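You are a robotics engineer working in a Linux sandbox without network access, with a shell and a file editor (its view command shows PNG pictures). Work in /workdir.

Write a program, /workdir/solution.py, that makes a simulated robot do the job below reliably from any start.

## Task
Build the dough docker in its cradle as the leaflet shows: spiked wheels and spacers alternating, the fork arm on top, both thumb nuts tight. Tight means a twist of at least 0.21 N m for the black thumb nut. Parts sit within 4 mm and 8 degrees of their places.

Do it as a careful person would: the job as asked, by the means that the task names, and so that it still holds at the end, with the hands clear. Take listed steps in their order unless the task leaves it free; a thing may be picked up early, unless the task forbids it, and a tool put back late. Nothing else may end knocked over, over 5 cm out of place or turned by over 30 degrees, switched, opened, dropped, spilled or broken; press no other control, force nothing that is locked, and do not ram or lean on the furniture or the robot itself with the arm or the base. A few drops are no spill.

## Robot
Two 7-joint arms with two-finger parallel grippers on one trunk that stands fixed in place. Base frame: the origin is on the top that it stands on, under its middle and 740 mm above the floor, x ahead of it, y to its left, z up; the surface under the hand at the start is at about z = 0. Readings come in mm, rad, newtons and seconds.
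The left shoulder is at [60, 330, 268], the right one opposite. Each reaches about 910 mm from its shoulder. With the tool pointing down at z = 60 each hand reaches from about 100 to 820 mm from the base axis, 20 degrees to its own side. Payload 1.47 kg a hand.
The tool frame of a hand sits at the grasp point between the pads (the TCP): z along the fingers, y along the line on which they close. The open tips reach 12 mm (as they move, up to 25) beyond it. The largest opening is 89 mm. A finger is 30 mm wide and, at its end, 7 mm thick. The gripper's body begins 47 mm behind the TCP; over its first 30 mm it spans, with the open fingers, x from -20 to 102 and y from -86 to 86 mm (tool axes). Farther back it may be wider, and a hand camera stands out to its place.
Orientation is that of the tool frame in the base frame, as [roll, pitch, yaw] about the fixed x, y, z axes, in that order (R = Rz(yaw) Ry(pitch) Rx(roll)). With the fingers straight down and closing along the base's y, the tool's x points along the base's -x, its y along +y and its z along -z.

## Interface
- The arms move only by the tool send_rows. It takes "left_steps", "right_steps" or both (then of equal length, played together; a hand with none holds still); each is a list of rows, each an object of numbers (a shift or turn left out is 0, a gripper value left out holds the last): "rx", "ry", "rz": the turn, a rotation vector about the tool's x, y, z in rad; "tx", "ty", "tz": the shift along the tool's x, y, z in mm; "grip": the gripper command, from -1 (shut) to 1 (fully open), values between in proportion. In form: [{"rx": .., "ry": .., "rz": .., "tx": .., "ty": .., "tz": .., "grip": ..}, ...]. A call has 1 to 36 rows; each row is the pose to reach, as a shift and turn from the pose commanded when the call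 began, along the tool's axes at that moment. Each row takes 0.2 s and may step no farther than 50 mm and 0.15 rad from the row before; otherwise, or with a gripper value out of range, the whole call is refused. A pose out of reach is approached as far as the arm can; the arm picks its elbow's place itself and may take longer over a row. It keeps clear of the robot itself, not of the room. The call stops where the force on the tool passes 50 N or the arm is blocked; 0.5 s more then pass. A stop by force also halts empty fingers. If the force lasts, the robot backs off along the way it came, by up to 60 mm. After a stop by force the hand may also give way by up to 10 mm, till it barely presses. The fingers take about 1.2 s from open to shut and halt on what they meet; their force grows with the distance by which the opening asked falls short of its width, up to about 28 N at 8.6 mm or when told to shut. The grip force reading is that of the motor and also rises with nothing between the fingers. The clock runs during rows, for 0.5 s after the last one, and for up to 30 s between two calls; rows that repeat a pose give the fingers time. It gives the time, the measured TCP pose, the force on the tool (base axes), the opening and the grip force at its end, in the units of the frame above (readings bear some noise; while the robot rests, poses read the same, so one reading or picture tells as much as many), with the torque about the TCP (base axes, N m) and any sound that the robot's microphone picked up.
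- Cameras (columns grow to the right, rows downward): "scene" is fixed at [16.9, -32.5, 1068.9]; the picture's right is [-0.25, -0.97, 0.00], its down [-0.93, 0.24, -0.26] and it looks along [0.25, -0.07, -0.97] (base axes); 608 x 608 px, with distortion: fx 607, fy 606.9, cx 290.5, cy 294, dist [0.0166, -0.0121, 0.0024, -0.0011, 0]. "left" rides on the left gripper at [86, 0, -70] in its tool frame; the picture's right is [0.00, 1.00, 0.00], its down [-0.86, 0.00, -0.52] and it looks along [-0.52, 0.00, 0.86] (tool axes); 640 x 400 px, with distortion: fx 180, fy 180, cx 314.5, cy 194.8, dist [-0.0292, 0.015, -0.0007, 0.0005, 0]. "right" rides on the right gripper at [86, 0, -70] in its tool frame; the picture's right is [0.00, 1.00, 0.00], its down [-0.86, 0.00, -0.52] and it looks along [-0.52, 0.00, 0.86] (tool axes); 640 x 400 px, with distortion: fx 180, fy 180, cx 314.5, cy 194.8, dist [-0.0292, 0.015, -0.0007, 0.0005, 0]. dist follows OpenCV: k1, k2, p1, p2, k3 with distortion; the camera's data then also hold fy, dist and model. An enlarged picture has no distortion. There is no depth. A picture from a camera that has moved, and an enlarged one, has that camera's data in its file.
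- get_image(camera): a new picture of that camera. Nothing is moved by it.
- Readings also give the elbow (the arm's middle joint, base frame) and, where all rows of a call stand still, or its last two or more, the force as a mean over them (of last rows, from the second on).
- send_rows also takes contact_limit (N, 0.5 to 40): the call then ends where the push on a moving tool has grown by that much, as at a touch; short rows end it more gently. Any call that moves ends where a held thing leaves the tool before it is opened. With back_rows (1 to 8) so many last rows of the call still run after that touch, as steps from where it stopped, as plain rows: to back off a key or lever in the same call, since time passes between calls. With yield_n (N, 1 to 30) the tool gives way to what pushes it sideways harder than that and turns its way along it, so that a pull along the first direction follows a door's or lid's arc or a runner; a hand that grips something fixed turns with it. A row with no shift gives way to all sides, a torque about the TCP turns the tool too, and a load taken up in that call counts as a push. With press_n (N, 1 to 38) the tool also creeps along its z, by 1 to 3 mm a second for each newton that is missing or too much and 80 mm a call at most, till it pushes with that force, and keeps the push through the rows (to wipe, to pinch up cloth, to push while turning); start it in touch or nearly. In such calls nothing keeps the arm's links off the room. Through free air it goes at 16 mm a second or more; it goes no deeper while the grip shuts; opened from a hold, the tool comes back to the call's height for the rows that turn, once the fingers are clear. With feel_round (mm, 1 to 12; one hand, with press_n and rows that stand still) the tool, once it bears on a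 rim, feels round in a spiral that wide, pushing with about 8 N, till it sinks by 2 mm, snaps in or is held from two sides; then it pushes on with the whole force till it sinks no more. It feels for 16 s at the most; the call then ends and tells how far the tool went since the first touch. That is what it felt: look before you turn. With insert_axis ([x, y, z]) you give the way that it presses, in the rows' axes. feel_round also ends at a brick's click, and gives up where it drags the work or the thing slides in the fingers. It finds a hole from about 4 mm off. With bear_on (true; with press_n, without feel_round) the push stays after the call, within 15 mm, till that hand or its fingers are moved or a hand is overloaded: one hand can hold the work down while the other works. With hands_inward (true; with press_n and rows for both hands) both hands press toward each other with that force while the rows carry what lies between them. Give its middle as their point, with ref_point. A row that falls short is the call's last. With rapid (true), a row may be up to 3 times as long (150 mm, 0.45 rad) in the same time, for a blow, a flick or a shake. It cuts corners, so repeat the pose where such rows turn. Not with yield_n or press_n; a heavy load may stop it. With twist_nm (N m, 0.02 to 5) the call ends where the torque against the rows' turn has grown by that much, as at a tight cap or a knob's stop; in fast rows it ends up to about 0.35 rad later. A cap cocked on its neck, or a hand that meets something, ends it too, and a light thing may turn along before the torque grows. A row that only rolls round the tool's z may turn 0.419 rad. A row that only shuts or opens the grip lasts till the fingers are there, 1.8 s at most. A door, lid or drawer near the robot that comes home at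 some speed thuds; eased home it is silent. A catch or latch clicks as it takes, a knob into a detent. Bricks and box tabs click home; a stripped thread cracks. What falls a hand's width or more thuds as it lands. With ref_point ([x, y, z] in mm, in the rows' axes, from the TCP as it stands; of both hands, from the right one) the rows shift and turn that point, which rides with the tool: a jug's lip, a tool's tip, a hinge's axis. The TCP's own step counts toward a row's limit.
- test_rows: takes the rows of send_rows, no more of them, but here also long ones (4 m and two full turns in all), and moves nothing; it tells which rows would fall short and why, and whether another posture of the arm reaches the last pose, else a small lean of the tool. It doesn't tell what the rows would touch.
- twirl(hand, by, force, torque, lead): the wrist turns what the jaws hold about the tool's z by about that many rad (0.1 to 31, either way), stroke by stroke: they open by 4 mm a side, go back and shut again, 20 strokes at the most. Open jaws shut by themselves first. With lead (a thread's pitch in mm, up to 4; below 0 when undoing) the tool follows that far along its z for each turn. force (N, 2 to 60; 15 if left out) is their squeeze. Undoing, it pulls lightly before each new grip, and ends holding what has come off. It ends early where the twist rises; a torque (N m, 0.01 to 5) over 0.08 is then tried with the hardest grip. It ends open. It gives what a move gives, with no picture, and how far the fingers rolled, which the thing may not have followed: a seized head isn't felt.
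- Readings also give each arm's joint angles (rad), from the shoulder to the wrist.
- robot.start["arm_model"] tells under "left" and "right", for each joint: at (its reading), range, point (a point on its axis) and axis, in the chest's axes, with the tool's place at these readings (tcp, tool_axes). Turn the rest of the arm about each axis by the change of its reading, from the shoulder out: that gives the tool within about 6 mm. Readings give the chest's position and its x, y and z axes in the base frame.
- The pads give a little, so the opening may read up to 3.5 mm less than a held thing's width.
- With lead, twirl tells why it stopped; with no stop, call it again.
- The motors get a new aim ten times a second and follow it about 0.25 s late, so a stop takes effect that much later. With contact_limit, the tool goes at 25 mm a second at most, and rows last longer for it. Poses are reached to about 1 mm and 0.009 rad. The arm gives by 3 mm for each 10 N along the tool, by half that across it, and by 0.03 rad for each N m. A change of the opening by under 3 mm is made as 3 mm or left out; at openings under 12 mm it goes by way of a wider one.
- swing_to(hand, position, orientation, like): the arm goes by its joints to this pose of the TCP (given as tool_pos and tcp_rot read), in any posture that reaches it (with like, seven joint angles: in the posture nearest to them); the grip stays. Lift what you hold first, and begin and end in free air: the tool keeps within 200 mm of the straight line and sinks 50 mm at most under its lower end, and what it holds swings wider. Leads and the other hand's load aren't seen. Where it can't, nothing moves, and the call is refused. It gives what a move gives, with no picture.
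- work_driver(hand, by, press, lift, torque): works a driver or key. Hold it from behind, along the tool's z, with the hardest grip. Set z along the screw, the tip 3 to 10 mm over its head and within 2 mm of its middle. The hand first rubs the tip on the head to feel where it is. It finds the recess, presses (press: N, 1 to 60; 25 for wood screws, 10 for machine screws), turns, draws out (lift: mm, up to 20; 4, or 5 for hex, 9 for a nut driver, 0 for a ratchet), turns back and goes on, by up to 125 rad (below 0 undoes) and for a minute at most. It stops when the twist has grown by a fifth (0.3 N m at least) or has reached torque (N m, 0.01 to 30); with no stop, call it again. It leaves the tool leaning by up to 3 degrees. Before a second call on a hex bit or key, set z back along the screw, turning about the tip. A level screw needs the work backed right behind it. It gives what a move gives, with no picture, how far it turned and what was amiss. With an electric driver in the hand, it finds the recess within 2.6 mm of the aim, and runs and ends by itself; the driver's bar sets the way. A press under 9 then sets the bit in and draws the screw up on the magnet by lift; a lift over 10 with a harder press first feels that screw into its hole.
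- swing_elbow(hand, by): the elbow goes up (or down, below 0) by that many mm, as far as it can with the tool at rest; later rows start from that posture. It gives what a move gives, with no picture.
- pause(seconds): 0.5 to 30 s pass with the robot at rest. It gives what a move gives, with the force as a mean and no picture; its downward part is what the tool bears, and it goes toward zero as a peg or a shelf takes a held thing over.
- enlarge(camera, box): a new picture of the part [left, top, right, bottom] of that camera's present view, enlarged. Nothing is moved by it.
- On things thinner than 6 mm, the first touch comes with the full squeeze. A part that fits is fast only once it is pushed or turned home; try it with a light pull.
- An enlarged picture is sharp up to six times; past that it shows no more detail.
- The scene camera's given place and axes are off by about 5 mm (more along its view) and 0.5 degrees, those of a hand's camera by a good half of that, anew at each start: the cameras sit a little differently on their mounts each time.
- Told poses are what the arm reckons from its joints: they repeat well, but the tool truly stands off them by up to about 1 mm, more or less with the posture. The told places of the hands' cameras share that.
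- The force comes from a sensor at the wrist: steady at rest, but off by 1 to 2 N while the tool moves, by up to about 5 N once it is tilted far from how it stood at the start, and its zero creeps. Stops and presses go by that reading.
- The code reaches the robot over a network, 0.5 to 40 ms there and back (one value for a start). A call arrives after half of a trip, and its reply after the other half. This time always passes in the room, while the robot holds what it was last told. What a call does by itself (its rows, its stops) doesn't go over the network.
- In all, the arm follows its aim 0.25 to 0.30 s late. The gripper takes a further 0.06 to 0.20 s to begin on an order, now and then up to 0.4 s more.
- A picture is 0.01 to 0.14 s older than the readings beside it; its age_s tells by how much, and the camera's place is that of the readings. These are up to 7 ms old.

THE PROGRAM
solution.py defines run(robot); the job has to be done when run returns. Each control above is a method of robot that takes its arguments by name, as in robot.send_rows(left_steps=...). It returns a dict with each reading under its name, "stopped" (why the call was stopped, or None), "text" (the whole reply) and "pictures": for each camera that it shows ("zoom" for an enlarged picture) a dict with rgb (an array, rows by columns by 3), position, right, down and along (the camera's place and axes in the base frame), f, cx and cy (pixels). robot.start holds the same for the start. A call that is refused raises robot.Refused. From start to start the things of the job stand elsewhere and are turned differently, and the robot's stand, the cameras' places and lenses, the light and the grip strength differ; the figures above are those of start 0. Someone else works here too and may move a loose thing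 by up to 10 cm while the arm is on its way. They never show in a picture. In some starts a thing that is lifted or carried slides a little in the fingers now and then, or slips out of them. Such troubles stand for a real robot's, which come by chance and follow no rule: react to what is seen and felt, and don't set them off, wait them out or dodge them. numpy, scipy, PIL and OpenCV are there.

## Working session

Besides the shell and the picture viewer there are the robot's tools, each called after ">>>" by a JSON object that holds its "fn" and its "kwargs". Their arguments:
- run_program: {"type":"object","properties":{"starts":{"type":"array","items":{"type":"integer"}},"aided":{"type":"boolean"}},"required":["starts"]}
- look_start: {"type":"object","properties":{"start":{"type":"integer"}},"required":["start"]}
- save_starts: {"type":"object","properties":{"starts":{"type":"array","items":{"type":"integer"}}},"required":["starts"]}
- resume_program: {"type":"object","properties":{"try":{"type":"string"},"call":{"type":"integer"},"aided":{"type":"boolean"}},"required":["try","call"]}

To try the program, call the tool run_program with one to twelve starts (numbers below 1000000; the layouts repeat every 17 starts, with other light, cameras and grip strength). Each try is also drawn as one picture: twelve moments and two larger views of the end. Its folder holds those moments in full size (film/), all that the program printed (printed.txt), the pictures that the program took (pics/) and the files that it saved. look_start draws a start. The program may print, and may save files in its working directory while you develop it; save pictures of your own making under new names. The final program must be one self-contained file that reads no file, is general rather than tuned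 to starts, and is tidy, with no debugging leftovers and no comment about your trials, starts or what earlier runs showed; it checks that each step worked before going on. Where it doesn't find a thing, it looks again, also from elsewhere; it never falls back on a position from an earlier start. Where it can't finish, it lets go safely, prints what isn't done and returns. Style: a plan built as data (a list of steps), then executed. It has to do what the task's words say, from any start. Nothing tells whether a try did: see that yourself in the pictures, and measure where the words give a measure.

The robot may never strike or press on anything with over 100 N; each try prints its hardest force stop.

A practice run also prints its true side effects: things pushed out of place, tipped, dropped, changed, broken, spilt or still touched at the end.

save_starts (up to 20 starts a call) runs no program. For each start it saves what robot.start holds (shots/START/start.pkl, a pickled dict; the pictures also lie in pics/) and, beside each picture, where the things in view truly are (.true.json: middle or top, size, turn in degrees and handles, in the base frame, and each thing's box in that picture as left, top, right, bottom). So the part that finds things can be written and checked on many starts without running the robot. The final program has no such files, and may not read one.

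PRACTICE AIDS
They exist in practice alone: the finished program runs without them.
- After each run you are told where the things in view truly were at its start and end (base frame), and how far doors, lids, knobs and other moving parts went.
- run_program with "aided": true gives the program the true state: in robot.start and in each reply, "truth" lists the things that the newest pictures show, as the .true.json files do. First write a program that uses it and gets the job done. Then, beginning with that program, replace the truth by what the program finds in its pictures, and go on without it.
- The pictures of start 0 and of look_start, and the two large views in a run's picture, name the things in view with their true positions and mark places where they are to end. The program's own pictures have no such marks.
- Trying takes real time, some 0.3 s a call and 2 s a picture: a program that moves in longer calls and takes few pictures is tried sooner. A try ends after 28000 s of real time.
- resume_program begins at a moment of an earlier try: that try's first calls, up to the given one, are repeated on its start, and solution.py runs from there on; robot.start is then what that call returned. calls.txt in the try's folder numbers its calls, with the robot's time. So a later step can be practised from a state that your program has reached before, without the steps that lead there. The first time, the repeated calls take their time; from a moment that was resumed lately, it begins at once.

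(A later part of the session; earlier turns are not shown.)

```bash
cd /workdir && cat src/i_fitter.py
```

```text
# ---------------------------------------------------------------- handling the parts

ATTEMPTS = 12
TIGHTENING = 0.3        # N m, comfortably over the 0.21 asked for
THREAD_PITCH = 1.0
DRAG = 45.0             # how far a hemmed-in part is dragged
STROKE = 2.5            # how far the wrist turns a nut in one go
LEANS = np.radians(np.arange(-180, 180, 15))
STEEPEST = -0.55        # the tool's z points at least this much downward in a grasp
LAYING_LEANS = (-0.7, 0.85)
PAD_SHIFTS = grid(sorted(np.arange(-12, 12.1, 1.5), key=abs), [0], np.arange(8, -0.6, -0.5))
# Where a part is tried on its guide, along the tool's x and y. The camera looks along x, the less certain way.
TAPS = ((-0.2, 0), (0.6, 0), (-1.0, 0), (-0.2, 0), (-0.2, 0.8), (-0.2, -0.8), (1.4, 0), (-1.8, 0),
        (0.6, 0.9), (-1.0, -0.9), (0.6, -0.9), (-1.0, 0.9), (2.2, 0), (-2.6, 0), (0, 1.7), (0, -1.7))


@dataclass(eq=False)
class Step:
    """One part to be fitted."""
    words: str
    shape: Shape
    host: Shape
    seat: np.ndarray        # the part's final pose in the host's axes
    guide_top: float        # the height, on the host, of the pocket's rim or of the stud's tip
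    thread: float = 0.0     # how far above its seat it comes to rest before it is screwed down
    lead_in: list = ()      # poses, in the seat's axes, through which it is led if not straight down

    @property
    def entry(self):
        """The height above the seat at which the part hangs just clear of its guide."""
        return self.guide_top + 12 - self.shape.foot(self.seat)

    def release(self, load):
        """The height above the seat at which the stud would come too near the gripper's body,
        or the finger tips would meet what lies under the part."""
        tool = self.seat @ inverse(load.frame)
        tips = apply(tool, tip_reach(load.width) * UP)
        return max(self.guide_top - 40 - tool[2, 3], self.shape.foot(self.seat) - tips[2], 0.0)

    def at(self, host, seat, height):
        return host.frame @ pose((0, 0, height)) @ seat


def righted(thing):
    """The same pose of a part with its better side up: square on its floor if it lies flat, and else,
    if the part is round, with its y axis level."""
    shape, frame = thing.shape, thing.frame
    if shape.reversible and frame[2, 2] < 0:
        frame = frame @ pose(turn=(math.pi, 0, 0))
    flat = upright(thing.position, yaw_of(frame))
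    if tilt_of(frame) < min(0.04, 2 / shape.size) and abs(shape.gap(flat)) < 3:
        return shifted(flat, -shape.gap(flat) * UP)
    return frame if shape.period else frame @ upright(0, math.atan2(frame[2, 1], frame[2, 0]))


class Fitter:
    """Picks the parts up and fits them."""

    def __init__(self, bench, pilot, scout):
        self.bench, self.pilot, self.scout = bench, pilot, scout
        self.failed = []        # tool poses at which a pick came to nothing
        self.taken_from = None  # where the part in the hand lay
        self.offered = None     # the arm that has held this step's part over its guide, and the seat
        self.unscrewed = 0.0    # how far this step's nut still has to go down

    # ---- planning

    def awkwardness(self, arm, tool):
        """Low where the last joint stands near its middle."""
        inward = arm.kinematics.shoulder - tool[:3, 3]
        return abs(wrap(heading_of(tool) - math.atan2(inward[1], inward[0])))

    def way_in(self, arm, step, load):
        """For a load in the hand: the seat, the route to it and a posture from which to sight it, or None."""
        host, grasp = self.bench.the(step.host), inverse(load.frame)
        release, spared = step.release(load), self.bench.all_of(step.shape)

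        def cost(seat):
            beside_post = abs(abs(heading_of(seat @ grasp)) - 2.3)
            return beside_post + 0.3 * self.awkwardness(arm, host.frame @ seat @ grasp)

        for seat in sorted((step.seat @ upright(0, turn) for turn in step.shape.turns), key=cost):
            goal = step.at(host, seat, release) @ grasp
            route = self.pilot.route(arm, goal, load, TIGHT, step.entry - release, spared)
            if route is None or any(arm.kinematics.trace(route.joints, route.top, host.frame @ seat @ lead @ grasp,
                                                         0.08) is None for lead in step.lead_in):
                continue
            for aside in (0.55, -0.55):
                lookout = shifted(route.top, 85 * compass(heading_of(route.top) + aside))
                joints = arm.kinematics.trace(route.joints, route.top, lookout, 0.08)
                if joints is not None and is_clear(apply(lookout, arm.cloud), self.pilot.obstacles(arm, *spared), 8):
                    return seat, route, lookout, joints
        return None

    def way_to(self, arm, thing, grasps, spare):
        """The route to the first of the grasps, each a tool pose on the thing and a width, that can be taken."""
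        for grasp, width in grasps:
            goal = thing.frame @ grasp
            if goal[2, 2] < STEEPEST and all(np.linalg.norm(twist_between(other, goal) * ((1,), (30,))) > 6
                                             for other in self.failed):
                route = self.pilot.route(arm, goal, Thing(thing.shape, inverse(grasp), width), spare, spared=[thing])
                if route:
                    return route
        return None

    def square_grasps(self, arm, thing, grip):
        """The ways to take a part in a grip from which it can be fitted, the handiest first."""
        grasps = [(grip.tool(turn), grip.width) for turn in thing.shape.turns]
        return sorted(grasps, key=lambda grasp: self.awkwardness(arm, thing.frame @ grasp[0]))

    def tips_fit(self, thing, width, spare, tool, shifts):
        """For which shifts of the tool the fingers' ends, open or shut to a width, keep clear of all but a thing."""
        tips = np.vstack([hand_cloud(width + play, spare) for play in (0, JAW_PLAY[spare])])
        points = apply(tool, tips[tips[:, 2] > tip_reach(width) - 14] + shifts[:, None])
        near = [solid for solid in self.bench.obstacles(thing) if solid.distance(thing.position) < 70]
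        return np.all([solid.distance(points).min(1) > 0.35 for solid in near], axis=0)

    def leaning_grasps(self, arm, thing, spare):
        """Grasps across a part's usual width, first those from which it can best be laid down flat."""
        grip, options = thing.shape.grips[0], []
        contacts = grid((-grip.spread, grip.spread), [0], np.linspace(-4, 4, 9))
        for turn, lean in itertools.product(thing.shape.turns, LEANS):
            grasp = replace(grip, bite=0.0, lean=lean).tool(turn)
            tool = thing.frame @ grasp
            if tool[2, 2] < STEEPEST and abs(tool[2, 1]) < 0.5:
                along, _, behind = (PAD_SHIFTS[:, None] + apply(pose(turn=(0, -lean, 0)), contacts)).T
                depths = np.clip(np.minimum(behind, FINGER_HALF_WIDTH - np.abs(along)), 0, 8).reshape(2, 9, -1)
                depths = depths.mean(1).min(0) * self.tips_fit(thing, grip.width, spare, tool, PAD_SHIFTS)
                left_over = abs(lean - np.clip(lean, *LAYING_LEANS))
                if depths.max() > 1:
                    cost = (10 * left_over + abs(lean) + 3 * abs(tool[2, 1]) + 3 / depths.max()
                            + 0.2 * self.awkwardness(arm, tool))
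                    options.append((cost, grasp @ pose(PAD_SHIFTS[depths.argmax()]), grip.width))
        return [option[1:] for option in sorted(options, key=lambda option: option[0])]

    def free_bearings(self, arm, thing):
        """The directions in which a part can be dragged, first those that lead to the most room."""
        bench, hull = self.bench, thing.hull + 2 * UP
        obstacles, crowd = self.pilot.obstacles(arm, thing), bench.holders + bench.solids(thing)
        bearings = [bearing for bearing in yaw_of(bench.board) + np.arange(24) * math.pi / 12
                    if is_clear(np.vstack(np.linspace(hull, hull + DRAG * compass(bearing), 8)[1:]), obstacles, -1.5)]
        return sorted(bearings, key=lambda bearing: -min(solid.distance(thing.position + DRAG * compass(bearing))
                                                         for solid in crowd))

    def dragging_poses(self, arm, thing, bearing):
        """Tool poses with a corner of the shut fingers in the hole of a flat part, or else just behind the part."""
        shape, options = thing.shape, []
        offsets = (grid((0, 2, 4), (0, 2, -2), [-shape.foot(np.eye(4))]) if thing.lies_flat
                   else grid(-shape.size - np.arange(12), (0, 2, -2, 4, -4), (1, 3, 5)))
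        places, costs = apply(upright(thing.position, bearing), offsets), np.abs(offsets) @ (0.5, 1, 1)
        outward = math.atan2(*(thing.position - arm.kinematics.shoulder)[1::-1])
        corners = grid((-FINGER_HALF_WIDTH, FINGER_HALF_WIDTH), (-7, 7), [tip_reach(0)])
        for toward, lean, turn, side in itertools.product(outward + np.array([0, -0.3, 0.3]), (0.5, 0.7),
                                                          (0.7, 2.4, 1.1, 2.0, 1.85), (1, -1)):
            tool = pose(turn=lean * compass(toward + math.pi / 2)) @ tool_pose(0, toward + side * turn)
            shifts = (places - min(apply(tool, corners), key=lambda corner: corner[2])) @ tool[:3, :3]
            points = apply(inverse(tool), thing.hull) - shifts[:, None]
            gaps = np.min([solid.distance(points).min(1) for solid in hand_solids(0)], axis=0)
            fitting = self.tips_fit(thing, 0, BARE, tool, shifts) & (thing.lies_flat | (gaps > 0.8))
            if fitting.any():
                options.append((costs[fitting].min(), tool @ pose(shifts[fitting][costs[fitting].argmin()])))
        return [tool for _, tool in sorted(options, key=lambda option: option[0])]

    def way_to_drag(self, arm, thing):
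        """A route to where the shut fingers can drag a part, and the shift by which to drag it; or None."""
        obstacles = self.pilot.obstacles(arm, thing)
        for bearing in self.free_bearings(arm, thing)[:4]:
            for tool in self.dragging_poses(arm, thing, bearing):
                end, load = shifted(tool, DRAG * compass(bearing)), Thing(thing.shape, inverse(tool) @ thing.frame, 0.1)
                if is_clear(apply(end, hand_cloud(0, BARE)), obstacles):
                    route = self.pilot.route(arm, tool, load, BARE, spared=[thing])
                    if route and arm.kinematics.trace(route.joints, route.top, end, 0.04) is not None:
                        return route, DRAG * compass(bearing)
        return None

    def way_down(self, arm, load, taker):
        """A route on which to lay a load on a free spot of the board within the taker's easy reach, or None."""
        bench, shape = self.bench, load.shape
        if shape is FRAME:      # it stays upright only on its own stand
            return self.pilot.route(arm, self.taken_from @ inverse(load.frame), load, TIGHT)
        spots = apply(bench.board, grid(np.arange(-120, 121, 20), np.arange(-400, 401, 20), [0]))
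        crowd = bench.holders + bench.solids()
        room = np.min([solid.distance(spots + height * UP) for solid in crowd for height in (5, 60, 120)], axis=0)
        for hand in (arm, taker):
            distance = np.linalg.norm((spots - hand.kinematics.shoulder)[:, :2], axis=1)
            room[(distance < 270) | (distance > 610)] = 0
        costs = np.linalg.norm(spots - arm.tool[:3, 3], axis=1) / 5 - np.minimum(room - shape.size, 55)
        axis = load.frame[:3, 2]
        lean = np.clip(math.atan2(axis[0], -axis[2]), *LAYING_LEANS)
        cloud = np.vstack([hand_cloud(round(load.width)), load.hull])
        for index in [index for index in np.argsort(costs) if room[index] > shape.size + 15][:40]:
            tools = [tool_pose(spots[index], heading, lean) for heading in np.arange(12) * math.pi / 6]
            for tool in sorted(tools, key=lambda tool: self.awkwardness(arm, tool)):
                tool = shifted(tool, spots[index] - (tool @ load.frame)[:3, 3])
                tool = shifted(tool, (BOARD_TOP + 1 - apply(tool, cloud)[:, 2].min()) * UP)
                route = self.pilot.route(arm, tool, load, TIGHT)
                if route:
                    return route
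        return None

    # ---- moving

    def settle(self, arm, goal, short=3.0):
        """Goes gently down to a goal; a touch a little short of it is good enough."""
        if arm.line(goal, 2.5, contact_limit=5.0) and np.linalg.norm(goal[:3, 3] - arm.tool[:3, 3]) > short:
            raise Trouble(f"the {arm.name} hand met something on its way down")

    def pick(self, arm, thing, route):
        shape, grasp, width = thing.shape, inverse(route.load.frame), route.load.width
        say('PICK', arm.name, shape.name, thing.position, 'heading %.0f tilt %.0f' % (math.degrees(heading_of(route.goal)), 180 - math.degrees(tilt_of(route.goal))), inverse(grasp)[:3, 3], width)
        self.failed.append(route.goal)
        self.pilot.travel(arm, route.joints, route.top, route.way_out)
        arm.open_to(route.opening)
        views = [self.scout.look(arm, thing)]
        self.scout.follow(thing, views)
        arm.glide(shifted(thing.frame @ grasp, route.rise * UP + 20 * route.way_out))
        views.append(self.scout.look(arm, thing))
        self.scout.follow(thing, views)
        goal = thing.frame @ grasp
        arm.glide(shifted(goal, route.rise * UP))
        self.bench.things.remove(thing)
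        self.settle(arm, goal)
        arm.send([{"grip": -1.0}], None)
        shut = arm.opening
        if abs(shut - width) > 3:
            arm.open_to(route.opening)
            raise Trouble(f"the fingers shut to {shut:.0f} mm, which is not the {shape.name}")
        arm.load = Thing(shape, inverse(arm.tool) @ thing.frame, width)
        self.taken_from = thing.frame
        self.pilot.rise(arm)
        self.failed.pop()

    def drag(self, arm, thing, route, shift):
        """Drags a part that is too hemmed in to be grasped, and looks where it came to lie."""
        say('DRAG', arm.name, thing.position, shift, route.goal[:3, 3], route.goal[:3, 2], math.degrees(heading_of(route.goal)))
        self.pilot.travel(arm, route.joints, route.top, route.way_out)
        arm.open_to(0.0)
        arm.glide(shifted(route.goal, route.rise * UP))
        self.bench.things.remove(thing)
        arm.line(shifted(route.goal, 4 * UP), 2.5, contact_limit=2.0)
        arm.line(shifted(route.goal, -6 * thing.lies_flat * UP), 1.0, contact_limit=2.0)
        arm.line(shifted(arm.aim, shift), 2.0, contact_limit=6.0)
        self.scout.search_near(thing.position + shift / 2)

    def lay_down(self, arm, taker):
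        """Lays what the hand holds on a free spot; returns how it should now lie."""
        load = arm.load
        route = self.way_down(arm, load, taker)
        if route is None:
            raise Trouble(f"there is no free spot for the {load.shape.name}")
        say('LAY', (route.goal @ load.frame)[:3, 3], 'tilt %.0f' % math.degrees(tilt_of(route.goal @ load.frame)))
        self.pilot.travel(arm, route.joints, route.top, route.way_out)
        arm.glide(shifted(route.goal, route.rise * UP))
        self.settle(arm, route.goal, short=15.0)
        arm.open_to(route.opening)
        return arm.tool @ load.frame

    def restage(self, arm, taker):
        """Lays what the hand holds down and looks how it came to lie."""
        shape, self.offered = arm.load.shape, None
        guess = self.lay_down(arm, taker)
        self.scout.note(shape, *self.scout.examine(shape, guess))
        self.scout.search_near(guess[:3, 3])

    def fetch(self, step):
        """Gets a part squarely into a hand that can fit it, first moving the part if it lies awkwardly."""
        shape = step.shape
        for _ in range(5):
            arms = sorted(self.bench.arms, key=lambda arm: arm.parked)
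            takers = [(arm, grip) for grip in shape.grips for arm in arms
                      if self.way_in(arm, step, Thing(shape, inverse(grip.tool()), grip.width))]
            if not takers:
                raise Trouble(f"neither hand can reach the {shape.name}'s place")
            self.bench.the(shape)
            host = self.bench.the(step.host)
            parts = sorted(self.bench.all_of(shape), key=lambda part: level_distance(part.position, host.position))
            for part in parts:
                part.frame = righted(part)
            for spare, part, (arm, grip) in itertools.product((ROOMY, TIGHT), parts, takers):
                route = self.way_to(arm, part, self.square_grasps(arm, part, grip), spare)
                if route:
                    self.pick(arm, part, route)
                    return arm
            self.move_aside(parts, takers[0][0])
        raise Trouble(f"the {shape.name} will not lie so that it can be taken")

    def move_aside(self, parts, taker):
        """Moves one of the parts to a free spot, taking it in whatever way it can be taken."""
        options = [(part, arm) for part in parts if part.shape is not FRAME for arm in sorted(
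            self.bench.arms, key=lambda arm: level_distance(arm.kinematics.shoulder, part.position))]
        for spare, (part, arm) in itertools.product((TIGHT, SNUG), options):
            route = self.way_to(arm, part, self.leaning_grasps(arm, part, spare), spare)
            if route:
                self.pick(arm, part, route)
                return self.restage(arm, taker)
        for part, arm in options:
            way = self.way_to_drag(arm, part)
            if way:
                return self.drag(arm, part, *way)
        self.failed.clear()
        self.bench.things = [thing for thing in self.bench.things if thing not in parts]
        raise Trouble(f"neither hand can get hold of the {parts[0].shape.name}")

    def sight(self, arm, host, views):
        """Measures anew where the host stands and how the part sits in the fingers."""
        load, tool = arm.load, arm.tool
        held = Thing(load.shape, tool @ load.frame)
        underside = held.hull[held.hull[:, 2] < held.hull[:, 2].min() + 12]
        guides = host.hull[np.linalg.norm((host.hull - underside.mean(0)) * (1, 1, 2), axis=1) < 95]
        view = self.scout.look(arm, host, np.vstack([underside, guides]), 6.0)
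        self.scout.follow(host, views + [view.behind(held.solids)])
        score, frame = find_in_fingers(load, tool, (tip_reach(load.width) - 5) * UP, view)
        say('held', round(score, 2), (inverse(tool) @ frame)[:3, 3], 'by', (inverse(tool) @ frame - load.frame)[:3, 3], np.degrees(tool[:3, :3].T @ turn_of(frame @ inverse(held.frame))))
        if score < FAIR:
            raise Trouble(f"the {load.shape.name} cannot be made out in the fingers")
        load.frame = inverse(tool) @ frame

    def insert(self, arm, step):
        """Lowers the part in the hand onto its guide and lets go."""
        host, load = self.bench.the(step.host), arm.load
        way = self.way_in(arm, step, load)
        if way is None:
            self.restage(arm, arm)
            raise Trouble(f"the {step.shape.name} could not be fitted the way it was held")
        seat, route, lookout, joints = way
        self.pilot.travel(arm, joints, lookout)
        views = [self.scout.look(arm, host).behind(Thing(load.shape, arm.tool @ load.frame).solids)]
        self.scout.follow(host, views)
        arm.line(route.top)
        arm.way_out, self.offered, self.unscrewed = route.way_out, (arm, seat), step.thread
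        if step.shape is FRAME:     # a small slip moves its foot a long way
            self.sight(arm, host, views)
        for offset in TAPS:
            arm.glide(step.at(host, seat, step.entry + 3) @ inverse(load.frame))
            self.sight(arm, host, views)
            if (self.slip_in(arm, step, host, views, offset[0]) if step.lead_in
                    else self.slip_on(arm, step, host, seat, offset)):
                arm.open_to(route.opening)
                return
        raise Trouble(f"the {step.shape.name} does not go onto its place")

    def slip_in(self, arm, step, cradle, views, aside):
        """Tries the frame in its pocket: the toe goes in first and feels for the wall, then the heel comes down.
        Tells whether both are in."""
        for lead in step.lead_in:
            arm.line(cradle.frame @ step.seat @ pose((0, aside, 0)) @ lead @ inverse(arm.load.frame), 2.0,
                     contact_limit=4.0)
        self.sight(arm, cradle, views)
        foot = apply(inverse(cradle.frame) @ arm.tool @ arm.load.frame, (TOE, HEEL))
        say('foot', foot.ravel(), aside)
        return foot[:, 2].max() < 0.6 * POCKET_DEPTH

    def slip_on(self, arm, step, host, seat, offset):
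        """Tries a part on its stud; tells whether it got far enough down to be let go."""
        grasp, release = inverse(arm.load.frame) @ pose((*offset, 0)), step.release(arm.load)
        arm.glide(step.at(host, seat, step.entry - 4) @ grasp)
        arm.line(step.at(host, seat, release if release > 3 else step.thread - 4) @ grasp, 2.0, contact_limit=4.0)
        height = (inverse(host.frame @ seat) @ arm.tool @ arm.load.frame)[2, 3]
        say('height', round(height, 2), 'of', round(release, 1), step.thread, offset, 'at', (inverse(arm.tool) @ step.at(host, seat, height) - arm.load.frame)[:2, 3] * -1)
        if step.thread and height < step.thread - 3:
            raise Trouble("the nut does not come to rest on the stud")
        return height < release + step.thread + 2.5

    def return_to(self, arm, step):
        """Brings the open hand back over a nut that sits on its stud."""
        host = self.bench.the(step.host)
        nut = Thing(step.shape, step.at(host, step.seat, self.unscrewed))
        route = self.way_to(arm, nut, self.square_grasps(arm, nut, step.shape.grips[0]), TIGHT)
        if route is None:
            raise NoWay(f"the {arm.name} hand cannot get back to the nut")
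        self.pilot.travel(arm, route.joints, route.top)
        arm.open_to(route.opening)
        self.scout.follow(host, [self.scout.look(arm, host)])

    def tighten(self, arm, step):
        """Screws a nut down until the wrist feels the tightening torque. The hand is wound back first,
        so that its strokes keep to the middle of the wrist's range and leave the elbow at rest."""
        host = self.bench.the(step.host)
        for _ in range(8):
            turn, back = heading_of(inverse(host.frame) @ arm.tool), arm.roll + STROKE / 2
            for share in (0.5, 1.0) if abs(back) > 1.5 else (1.0,):
                grasp = step.shape.grips[0].tool(turn + share * back)
                arm.glide(step.at(host, step.seat, self.unscrewed + 4) @ grasp)
            self.settle(arm, step.at(host, step.seat, self.unscrewed) @ grasp)
            stopped = arm.call("twirl", hand=arm.name, by=6 * STROKE, force=15, torque=TIGHTENING, lead=THREAD_PITCH)
            self.unscrewed = max(self.unscrewed - THREAD_PITCH * arm.readings["fingers rolled"] / (2 * math.pi), 0.0)
            if stopped and "torque" in stopped and self.unscrewed < step.thread / 3:
                return
            if stopped:
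                raise Trouble(f"the nut stopped turning before it was down: {stopped}")
        raise Trouble("the nut turns without getting tight")

    def find_on_guide(self, step, seat, views):
        """The support and the pose of a part that should sit on its seat, but may be caught above it."""
        shape, host = step.shape, self.bench.the(step.host)
        views = [view.behind(host.solids) for view in views]
        guesses = [host.frame @ seat @ upright(0, turn) for turn in ((0, -0.17, 0.17) if shape is WHEEL else (0,))]
        seated = best_fit(shape, guesses, views, SEATED, 2.0)
        caught = best_match(shape, guesses, np.arange(-3, step.entry, 1.5)[:, None] * host.frame[:3, 2], views, LYING)
        return caught if caught[0] > seated[0] + 0.08 else seated

    def check(self, arm, step, seat):
        """Sees that the part sits on its seat, and books it as built."""
        bench, shape, host = self.bench, step.shape, self.bench.the(step.host)
        self.pilot.rise(arm)
        for take_views in (lambda: [self.scout.look(arm, host, Thing(shape, host.frame @ seat).hull, 25.0)],
                           lambda: self.scout.views_of(host)):
            score, frame = self.find_on_guide(step, seat, take_views())
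            error = inverse(host.frame @ seat) @ frame
            say('CHECK', step.words, round(score, 2), error[:3, 3], np.degrees(turn_of(error)))
            if score > HINT and math.hypot(*error[:2, 3]) < 3 and -5 < error[2, 3] < 3 and tilt_of(error) < 0.1:
                if shape is FRAME:
                    bench.things.remove(host)
                    bench.things.append(Thing(FRAME, frame))
                    bench.built.append(Thing(CRADLE, inverse(frame) @ host.frame))
                else:
                    bench.built.append(Thing(shape, seat))
                return
        if score > SURE and shape in (FRAME, FORK):     # these can be taken off again
            bench.things.append(Thing(shape, frame))
        raise Trouble(f"the {shape.name} is not on its seat")

    def perform(self, step):
        """Fits a part, unless one has left the hand over the guide and lies nowhere else, and checks it."""
        holder = next((arm for arm in self.bench.arms if arm.load), None)
        if holder or not self.offered or self.bench.missing(step.shape) <= 0:
            self.offered = None
            self.insert(holder or self.fetch(step), step)
        elif step.thread:
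            self.return_to(self.offered[0], step)
        arm, seat = self.offered
        if step.thread:
            self.tighten(arm, step)
        self.check(arm, step, seat)

    def take_stock(self):
        """Takes the hand up and finds what is missing; if nothing is, what the hand holds is laid down to be
        taken afresh."""
        arm = min(self.bench.arms, key=lambda arm: arm.parked)
        self.pilot.rise(arm)
        if not self.scout.surveyed:
            self.scout.survey()
        elif any(self.bench.missing(shape) > 0 for shape in KINDS):
            self.scout.search_near(arm.tool[:3, 3])
        elif arm.load and arm.load.shape is not FRAME:
            self.restage(arm, arm)

    def accomplish(self, step):
        """Tries a step until it is done or the attempts are used up; tells whether it is done."""
        self.offered, self.failed = None, []
        for attempt in range(ATTEMPTS):
            try:
                if attempt or not self.scout.surveyed:
                    self.take_stock()
                self.perform(step)
                return True
            except Trouble as trouble:
                print(f"Trouble with the {step.words}: {trouble}.")
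        return False

    def let_go(self, arm):
        """Lays what the hand holds on a free spot, or else lowers it until something bears it."""
        with contextlib.suppress(Trouble):
            self.lay_down(arm, arm)
        if arm.load:
            arm.line(shifted(arm.aim, -apply(arm.aim, arm.cloud)[:, 2].min() * UP), 5.0, contact_limit=4.0)
            arm.open_to(arm.opening + JAW_PLAY[TIGHT])

    def withdraw(self):
        """Leaves the hands empty and clear of the work."""
        for arm in sorted(self.bench.arms, key=lambda arm: arm.parked) if self.scout.surveyed else ():
            try:
                if arm.load:
                    self.let_go(arm)
                self.pilot.park(arm)
            except Trouble as trouble:
                print(f"Trouble in withdrawing: {trouble}.")
```

```bash
cd /workdir && cat src/f_arm.py src/j_plan.py
```

```text
# ---------------------------------------------------------------- the arms

FULL_OPENING, EMPTY = 88.8, 2.5
FINGER_HALF_WIDTH = 15.0
ROOMY, TIGHT, SNUG, BARE = 5.0, 1.5, 0.4, 0.0       # room to spare round the fingers
KEEP_OUT = 72.0     # the radius of a link, with the distance that the robot keeps from it
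ELBOW_BENDS = (0.55, 3.08)      # from nearly stretched to where the forearm nears the shoulder
SWIVELS = (0.25, -0.25, 0.5, -0.5, 0.8, -0.8)


def tip_reach(opening):
    """How far the finger tips stand beyond the TCP; they swing on links 55 mm long."""
    return math.sqrt(55.0 ** 2 - (opening / 2 - 8.9) ** 2) - 30.0


def hand_solids(opening, spare=0.0):
    """The gripper in the tool frame. `spare` widens the fingers, and the rest by three times as much."""
    tip, inner, wide = tip_reach(opening), opening / 2, 3 * spare
    solids = [box((-24 - wide, 24 + wide), (-52 - wide, 52 + wide), (-100, -47 + wide))]
    for side in (1, -1):
        for half_width, thickness, z in ((FINGER_HALF_WIDTH, 7, (-38, 0)), (10, 13, (-45, -15)),
                                         (16, 17, (-75, -38)), (10, 42 + spare, (-95, -48))):
            solids.append(box((-half_width - spare, half_width + spare),
                              (side * inner, side * (inner + thickness + spare)), tip + np.array(z)))
    return solids


@functools.lru_cache(None)
def hand_cloud(opening, spare=TIGHT):
    """Points on the gripper, its camera and its flange, with some room to spare."""
    behind = [box((-45, 45), (-60, 60), (-200, -100)), box((-65, -25), (-26, 26), (-128, -70)),
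              box((25, 80), (-15, 15), (-140, -85)), box((62, 103), (-28, 28), (-110, -61))]
    return np.vstack([solid.skin(6) for solid in hand_solids(opening, spare)]
                     + [Solid(solid.frame, solid.half + 2 * spare).skin(8) for solid in behind])


def wrap_wrist(joints):
    return np.r_[joints[:4], wrap(joints[4:])]


class Kinematics:
    """One arm's chain of joints, from the robot's own arm model."""

    def __init__(self, model, chest):
        self.rest = np.array(model["at"])
        self.limits = np.array(model["range"])
        self.limits[3] = ELBOW_BENDS
        self.points = np.array(model["point"]) + chest
        self.axes = unit(np.array(model["axis"]))
        self.tool = pose(np.array(model["tcp"]) + chest, turn_of(np.array(model["tool_axes"]).T))
        self.shoulder = self.points[0]

    def forward(self, joints):
        """The tool's pose, and a point on each joint's axis with that axis."""
        chain, points, axes = np.eye(4), [], []
        for point, axis, angle in zip(self.points, self.axes, joints - self.rest):
            points.append(apply(chain, point))
            axes.append(chain[:3, :3] @ axis)
            link = pose(turn=axis * angle)
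            link[:3, 3] = point - link[:3, :3] @ point
            chain = chain @ link
        return chain @ self.tool, np.array(points), np.array(axes)

    def steer(self, joints, target, free=1.0):
        """The posture for a tool pose that takes the least turning of the free joints, or None."""
        for _ in range(15):
            tool, points, axes = self.forward(joints)
            spin = cv2.Rodrigues(target[:3, :3] @ tool[:3, :3].T)[0].ravel()
            error = np.r_[(target[:3, 3] - tool[:3, 3]) / 300, spin]
            if np.abs(error).max() < 5e-4:
                return joints
            jacobian = np.vstack([np.cross(axes, tool[:3, 3] - points).T / 300, axes.T]) * free
            step = free * (jacobian.T @ np.linalg.solve(jacobian @ jacobian.T + 1e-5 * np.eye(6), error))
            joints = joints + step * min(1.0, 0.5 / np.abs(step).max())
        return None

    def postures(self, target):
        """Postures for a tool pose: with the elbow up, then with it swung ever farther to either side."""
        reach = target[:3, 3] - 247 * target[:3, 2] - self.shoulder
        if np.linalg.norm(reach) > 730:
            return
        plain = np.array([math.atan2(reach[1], reach[0]) * np.sign(self.axes[0, 2]), 0, 0, 2.0, 0, 1.2, 0])
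        tool, _, axes = self.forward(plain)
        plain[6] = yaw_of(inverse(tool) @ target) * np.sign(axes[6] @ tool[:3, 2])
        plain = self.steer(plain, target, free=np.arange(7) != 2)
        if plain is None:
            return
        yield wrap_wrist(plain)
        wrist = self.forward(plain)[1][5] - self.shoulder
        axis = unit(np.array([math.hypot(*wrist[:2]), 0, wrist[2]]))
        for swivel in SWIVELS:
            upper_arm = Rotation.from_rotvec(swivel * axis) * Rotation.from_rotvec((0, plain[1], 0))
            angles = upper_arm.as_euler("ZYZ")
            if abs(angles[2]) > math.pi / 2:
                angles = wrap(angles * (1, -1, 1) + (math.pi, 0, math.pi))
            joints = self.steer(np.r_[plain[0] + angles[0], angles[1:], plain[3:]], target, free=(0.2,) * 3 + (1,) * 4)
            if joints is not None:
                yield wrap_wrist(joints)

    def leeway(self, joints):
        """How far a posture is from the joints' ends and from a straight wrist."""
        if joints is None:
            return -math.inf
        return min(*(joints - self.limits[:, 0]), *(self.limits[:, 1] - joints), abs(joints[5]) + 0.1)

    def trace(self, joints, start, end, slack):
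        """The posture after a straight move, or None if the move would leave the arm no leeway."""
        slack = min(slack, self.leeway(joints) - 0.005)
        for target in between(start, end, 35):
            joints, before = self.steer(joints, target), joints
            if self.leeway(joints) < slack or np.abs(joints - before).max() > 0.45:
                return None
        return joints

    def spine(self, joints):
        """The shoulder, the elbow, the wrist and the flange."""
        tool, points, _ = self.forward(joints)
        return np.array([points[1], points[3], points[5], apply(tool, (0, 0, -200))])

    def core(self, joints):
        """Points along the middle of the elbow, of the forearm, which bows out beside the wrist, and of the wrist."""
        tool, points, axes = self.forward(joints)
        elbow, wrist = points[3], points[5]
        back = axes[4] * np.sign(axes[4] @ (elbow - wrist))
        bow = wrist - 40 * axes[5] * np.sign(axes[0, 2])
        return np.vstack([elbow + 25 * axes[3], elbow - 25 * axes[3], np.linspace(wrist, wrist + 300 * back, 8),
                          np.linspace(bow, bow + 120 * back, 4), apply(tool, grid([0], [0], (-200, -265)))])


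class Arm:
    """One arm with its gripper and its camera."""

    def __init__(self, robot, readings, name):
        self.robot, self.readings, self.name = robot, readings, name
        self.kinematics = Kinematics(robot.start["arm_model"][name], np.array(robot.start["chest position"]))
        self.lens = robot.start["pictures"][name]
        self.mount = inverse(self.tool) @ camera_frame(self.lens)
        self.mend = np.eye(4)       # the camera's true pose in its told frame
        self.aim = self.tool        # the pose last commanded
        self.load = None            # the thing held, posed in the tool frame
        self.way_out = UP           # the direction in which the hand came down
        self.parking = self.folded(0.7)

    def folded(self, bearing):
        """A drawn-in posture, turned outward by an angle."""
        outward = np.sign(self.kinematics.shoulder[1] * self.kinematics.axes[0, 2])
        return np.array([bearing * outward, -0.85, 0.0, 2.25, 0.0, 1.74, 0.0])

    def read(self, what):
        return np.array(self.readings[f"{self.name}_{what}"], float)

    @property
    def tool(self):
        return pose(self.read("tool_pos"), Rotation.from_euler("xyz", self.read("tcp_rot")).as_rotvec())

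    @property
    def joints(self):
        return self.read("joint angles")

    @property
    def roll(self):
        """How far the last joint is turned from its middle, about the tool's z."""
        tool, _, axes = self.kinematics.forward(self.joints)
        return self.joints[6] * np.sign(axes[6] @ tool[:3, 2])

    @property
    def opening(self):
        return float(np.clip(self.read("grip_width"), 0, FULL_OPENING))

    @property
    def cloud(self):
        """Points on the hand and on what it holds, in the tool frame."""
        return np.vstack([hand_cloud(round(self.opening)), *([self.load.hull] if self.load else [])])

    @property
    def parked(self):
        return np.abs(self.joints - self.parking).max() < 0.3

    def housing(self, joints):
        """The room that the robot keeps free round the shoulder's motor, which stands out to the inner side."""
        _, points, axes = self.kinematics.forward(joints)
        side = axes[1] * np.sign(axes[0, 2])
        upper_arm = axes[2] * np.sign(axes[2] @ (points[3] - points[1]))
        return [rod(points[1] - KEEP_OUT * side, points[1] + 146 * side, KEEP_OUT),
                rod(points[1] + 75 * side, points[1] + 75 * side + 150 * upper_arm, KEEP_OUT)]

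    def solids(self, joints):
        """The room that the robot keeps free round the arm in a posture."""
        spine, tool = self.kinematics.spine(joints), self.kinematics.forward(joints)[0]
        return [*(rod(start, end, KEEP_OUT) for start, end in zip(spine, spine[1:])), *self.housing(joints),
                box((-85, 128), (-108, 108), (-200, 45)).at(tool)]

    def call(self, control, aim=None, **arguments):
        """Works a control that moves the arm, takes in the readings, and tells why it stopped, if it did."""
        try:
            reply = getattr(self.robot, control)(**arguments)
        except self.robot.Refused as refusal:
            raise NoWay(f"the {self.name} arm refused: {refusal}") from refusal
        self.readings.update(reply)
        self.aim = self.tool
        load = self.load
        if load and (self.opening < EMPTY or "left the tool" in (reply["stopped"] or "")):
            self.open_to(load.width + 12)       # the fingers may have shut on something else
            raise Trouble(f"the {load.shape.name} slipped out of the fingers")
        if load and self.opening < load.width - 8:
            self.load = Thing(load.shape, load.frame, self.opening)
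            raise Trouble(f"the {load.shape.name} slipped in the fingers")
        if aim is not None and not reply["stopped"]:
            if (np.linalg.norm(twist_between(aim, self.aim), axis=1) > (5, 0.04)).any():
                raise Trouble(f"the {self.name} hand fell short of its aim")
            self.aim = aim
        return reply["stopped"]

    def send(self, rows, aim, **options):
        return self.call("send_rows", aim, **{f"{self.name}_steps": rows}, **options)

    def can_reach(self, target):
        return self.kinematics.trace(self.joints, self.aim, target, 0.04) is not None

    def line(self, target, pace=25.0, **options):
        """Moves straight to a pose, by about `pace` mm a row; tells why it stopped early, if it did."""
        if not self.can_reach(target):
            raise NoWay(f"the {self.name} arm cannot follow a straight line there")
        count = min(len(between(self.aim, target, pace)), 36)
        twist = twist_between(self.aim, target).ravel()
        rows = [dict(zip(("tx", "ty", "tz", "rx", "ry", "rz"), (twist * (row + 1) / count).tolist()))
                for row in range(count)]
        if level_distance(np.abs(target[:3, 3]), np.abs(self.kinematics.shoulder)) < 270:
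            verdict = self.robot.test_rows(**{f"{self.name}_steps": rows})["text"]
            if "short" in verdict:
                raise NoWay(verdict)
        start, way = self.aim, target[:3, 3] - self.aim[:3, 3]
        stopped = self.send(rows, target, **options)
        if stopped:
            share = (self.tool[:3, 3] - start[:3, 3]) @ way / max(way @ way, 1e-6)
            self.aim = start @ pose(*twist.reshape(2, 3) * share)
        return stopped

    def glide(self, target):
        """Moves straight through what should be free air, ready to stop at a touch."""
        if self.line(target, 10.0, contact_limit=7.0):
            raise Trouble(f"the {self.name} hand met something on its way")

    def swing(self, joints, target=None):
        target = self.kinematics.forward(joints)[0] if target is None else target
        orientation = Rotation.from_matrix(target[:3, :3]).as_euler("xyz")
        stopped = self.call("swing_to", target, hand=self.name, position=target[:3, 3].tolist(),
                            orientation=orientation.tolist(), like=joints.tolist())
        if stopped:
            raise Trouble(f"the {self.name} arm was stopped: {stopped}")

    def open_to(self, opening):
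        self.load = None
        if abs(opening - self.opening) > 2:
            self.send([{"grip": float(np.clip(2 * opening / FULL_OPENING - 1, -1, 1))}], self.aim)

    def wide_view(self, tool):
        """What the camera would take in with the tool at that pose."""
        view = View(self.lens, screens=[solid.at(tool) for solid in hand_solids(self.opening)])
        view.frame = tool @ self.mount @ self.mend
        return view

    def look(self, points):
        """An enlarged picture that holds the given points."""
        wide = self.wide_view(self.tool)
        pixels = wide.project(points)
        low = np.clip(np.floor(pixels.min(0)), 0, wide.size - 16)
        high = np.clip(np.ceil(pixels.max(0)), low + 16, wide.size)
        reply = self.robot.enlarge(camera=self.name, box=[int(edge) for edge in (*low, *high)])
        return View(reply["pictures"]["zoom"], self.mend, wide.screens)


# ---------------------------------------------------------------- the job

def make_plan():
    """The leaflet's steps in their order."""
    toe_first = [pose((back, 0, height)) @ turned_about(TOE, (0, -dip, 0)) for back, height, dip in
                 ((4, 14, 0.1), (4, 4.5, 0.1), (-1.3, 4.5, 0.1), (-1, 4, 0), (0.5, -4, 0))]
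    plan = [Step("frame in the cradle", FRAME, CRADLE, SEAT, POCKET_DEPTH, lead_in=toe_first)]
    height = COLLAR_TOP
    for index in range(WHEEL.count + SPACER.count):
        shape = (WHEEL, SPACER)[index % 2]
        half = -shape.foot(np.eye(4))
        plan.append(Step(f"{shape.name} {index // 2 + 1} on the axle", shape, FRAME,
                         AXLE @ pose((0, 0, height + half)), STUD_TOP))
        height += 2 * half
    plan.append(Step("fork arm on the studs", FORK, FRAME, (AXLE + POST) / 2 @ pose((0, 0, SHOULDER + 3)), STUD_TOP))
    for name, column in (("axle", AXLE), ("post", POST)):
        plan.append(Step(f"thumb nut tight on the {name}", NUT, FRAME, column @ pose((0, 0, SHOULDER + 14.4)),
                         STUD_TOP, thread=6.0))
    return plan


def run(robot):
    readings = dict(robot.start)
    bench = Bench(robot.start, [Arm(robot, readings, name) for name in ("right", "left")])
    pilot = Pilot(bench)
    fitter = Fitter(bench, pilot, Scout(robot, bench, pilot))
    plan = make_plan()
    while plan and fitter.accomplish(plan[0]):
        plan.pop(0)
    fitter.withdraw()
    print("Not done: " + "; ".join(step.words for step in plan) + "." if plan else "The dough docker is built.")
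```

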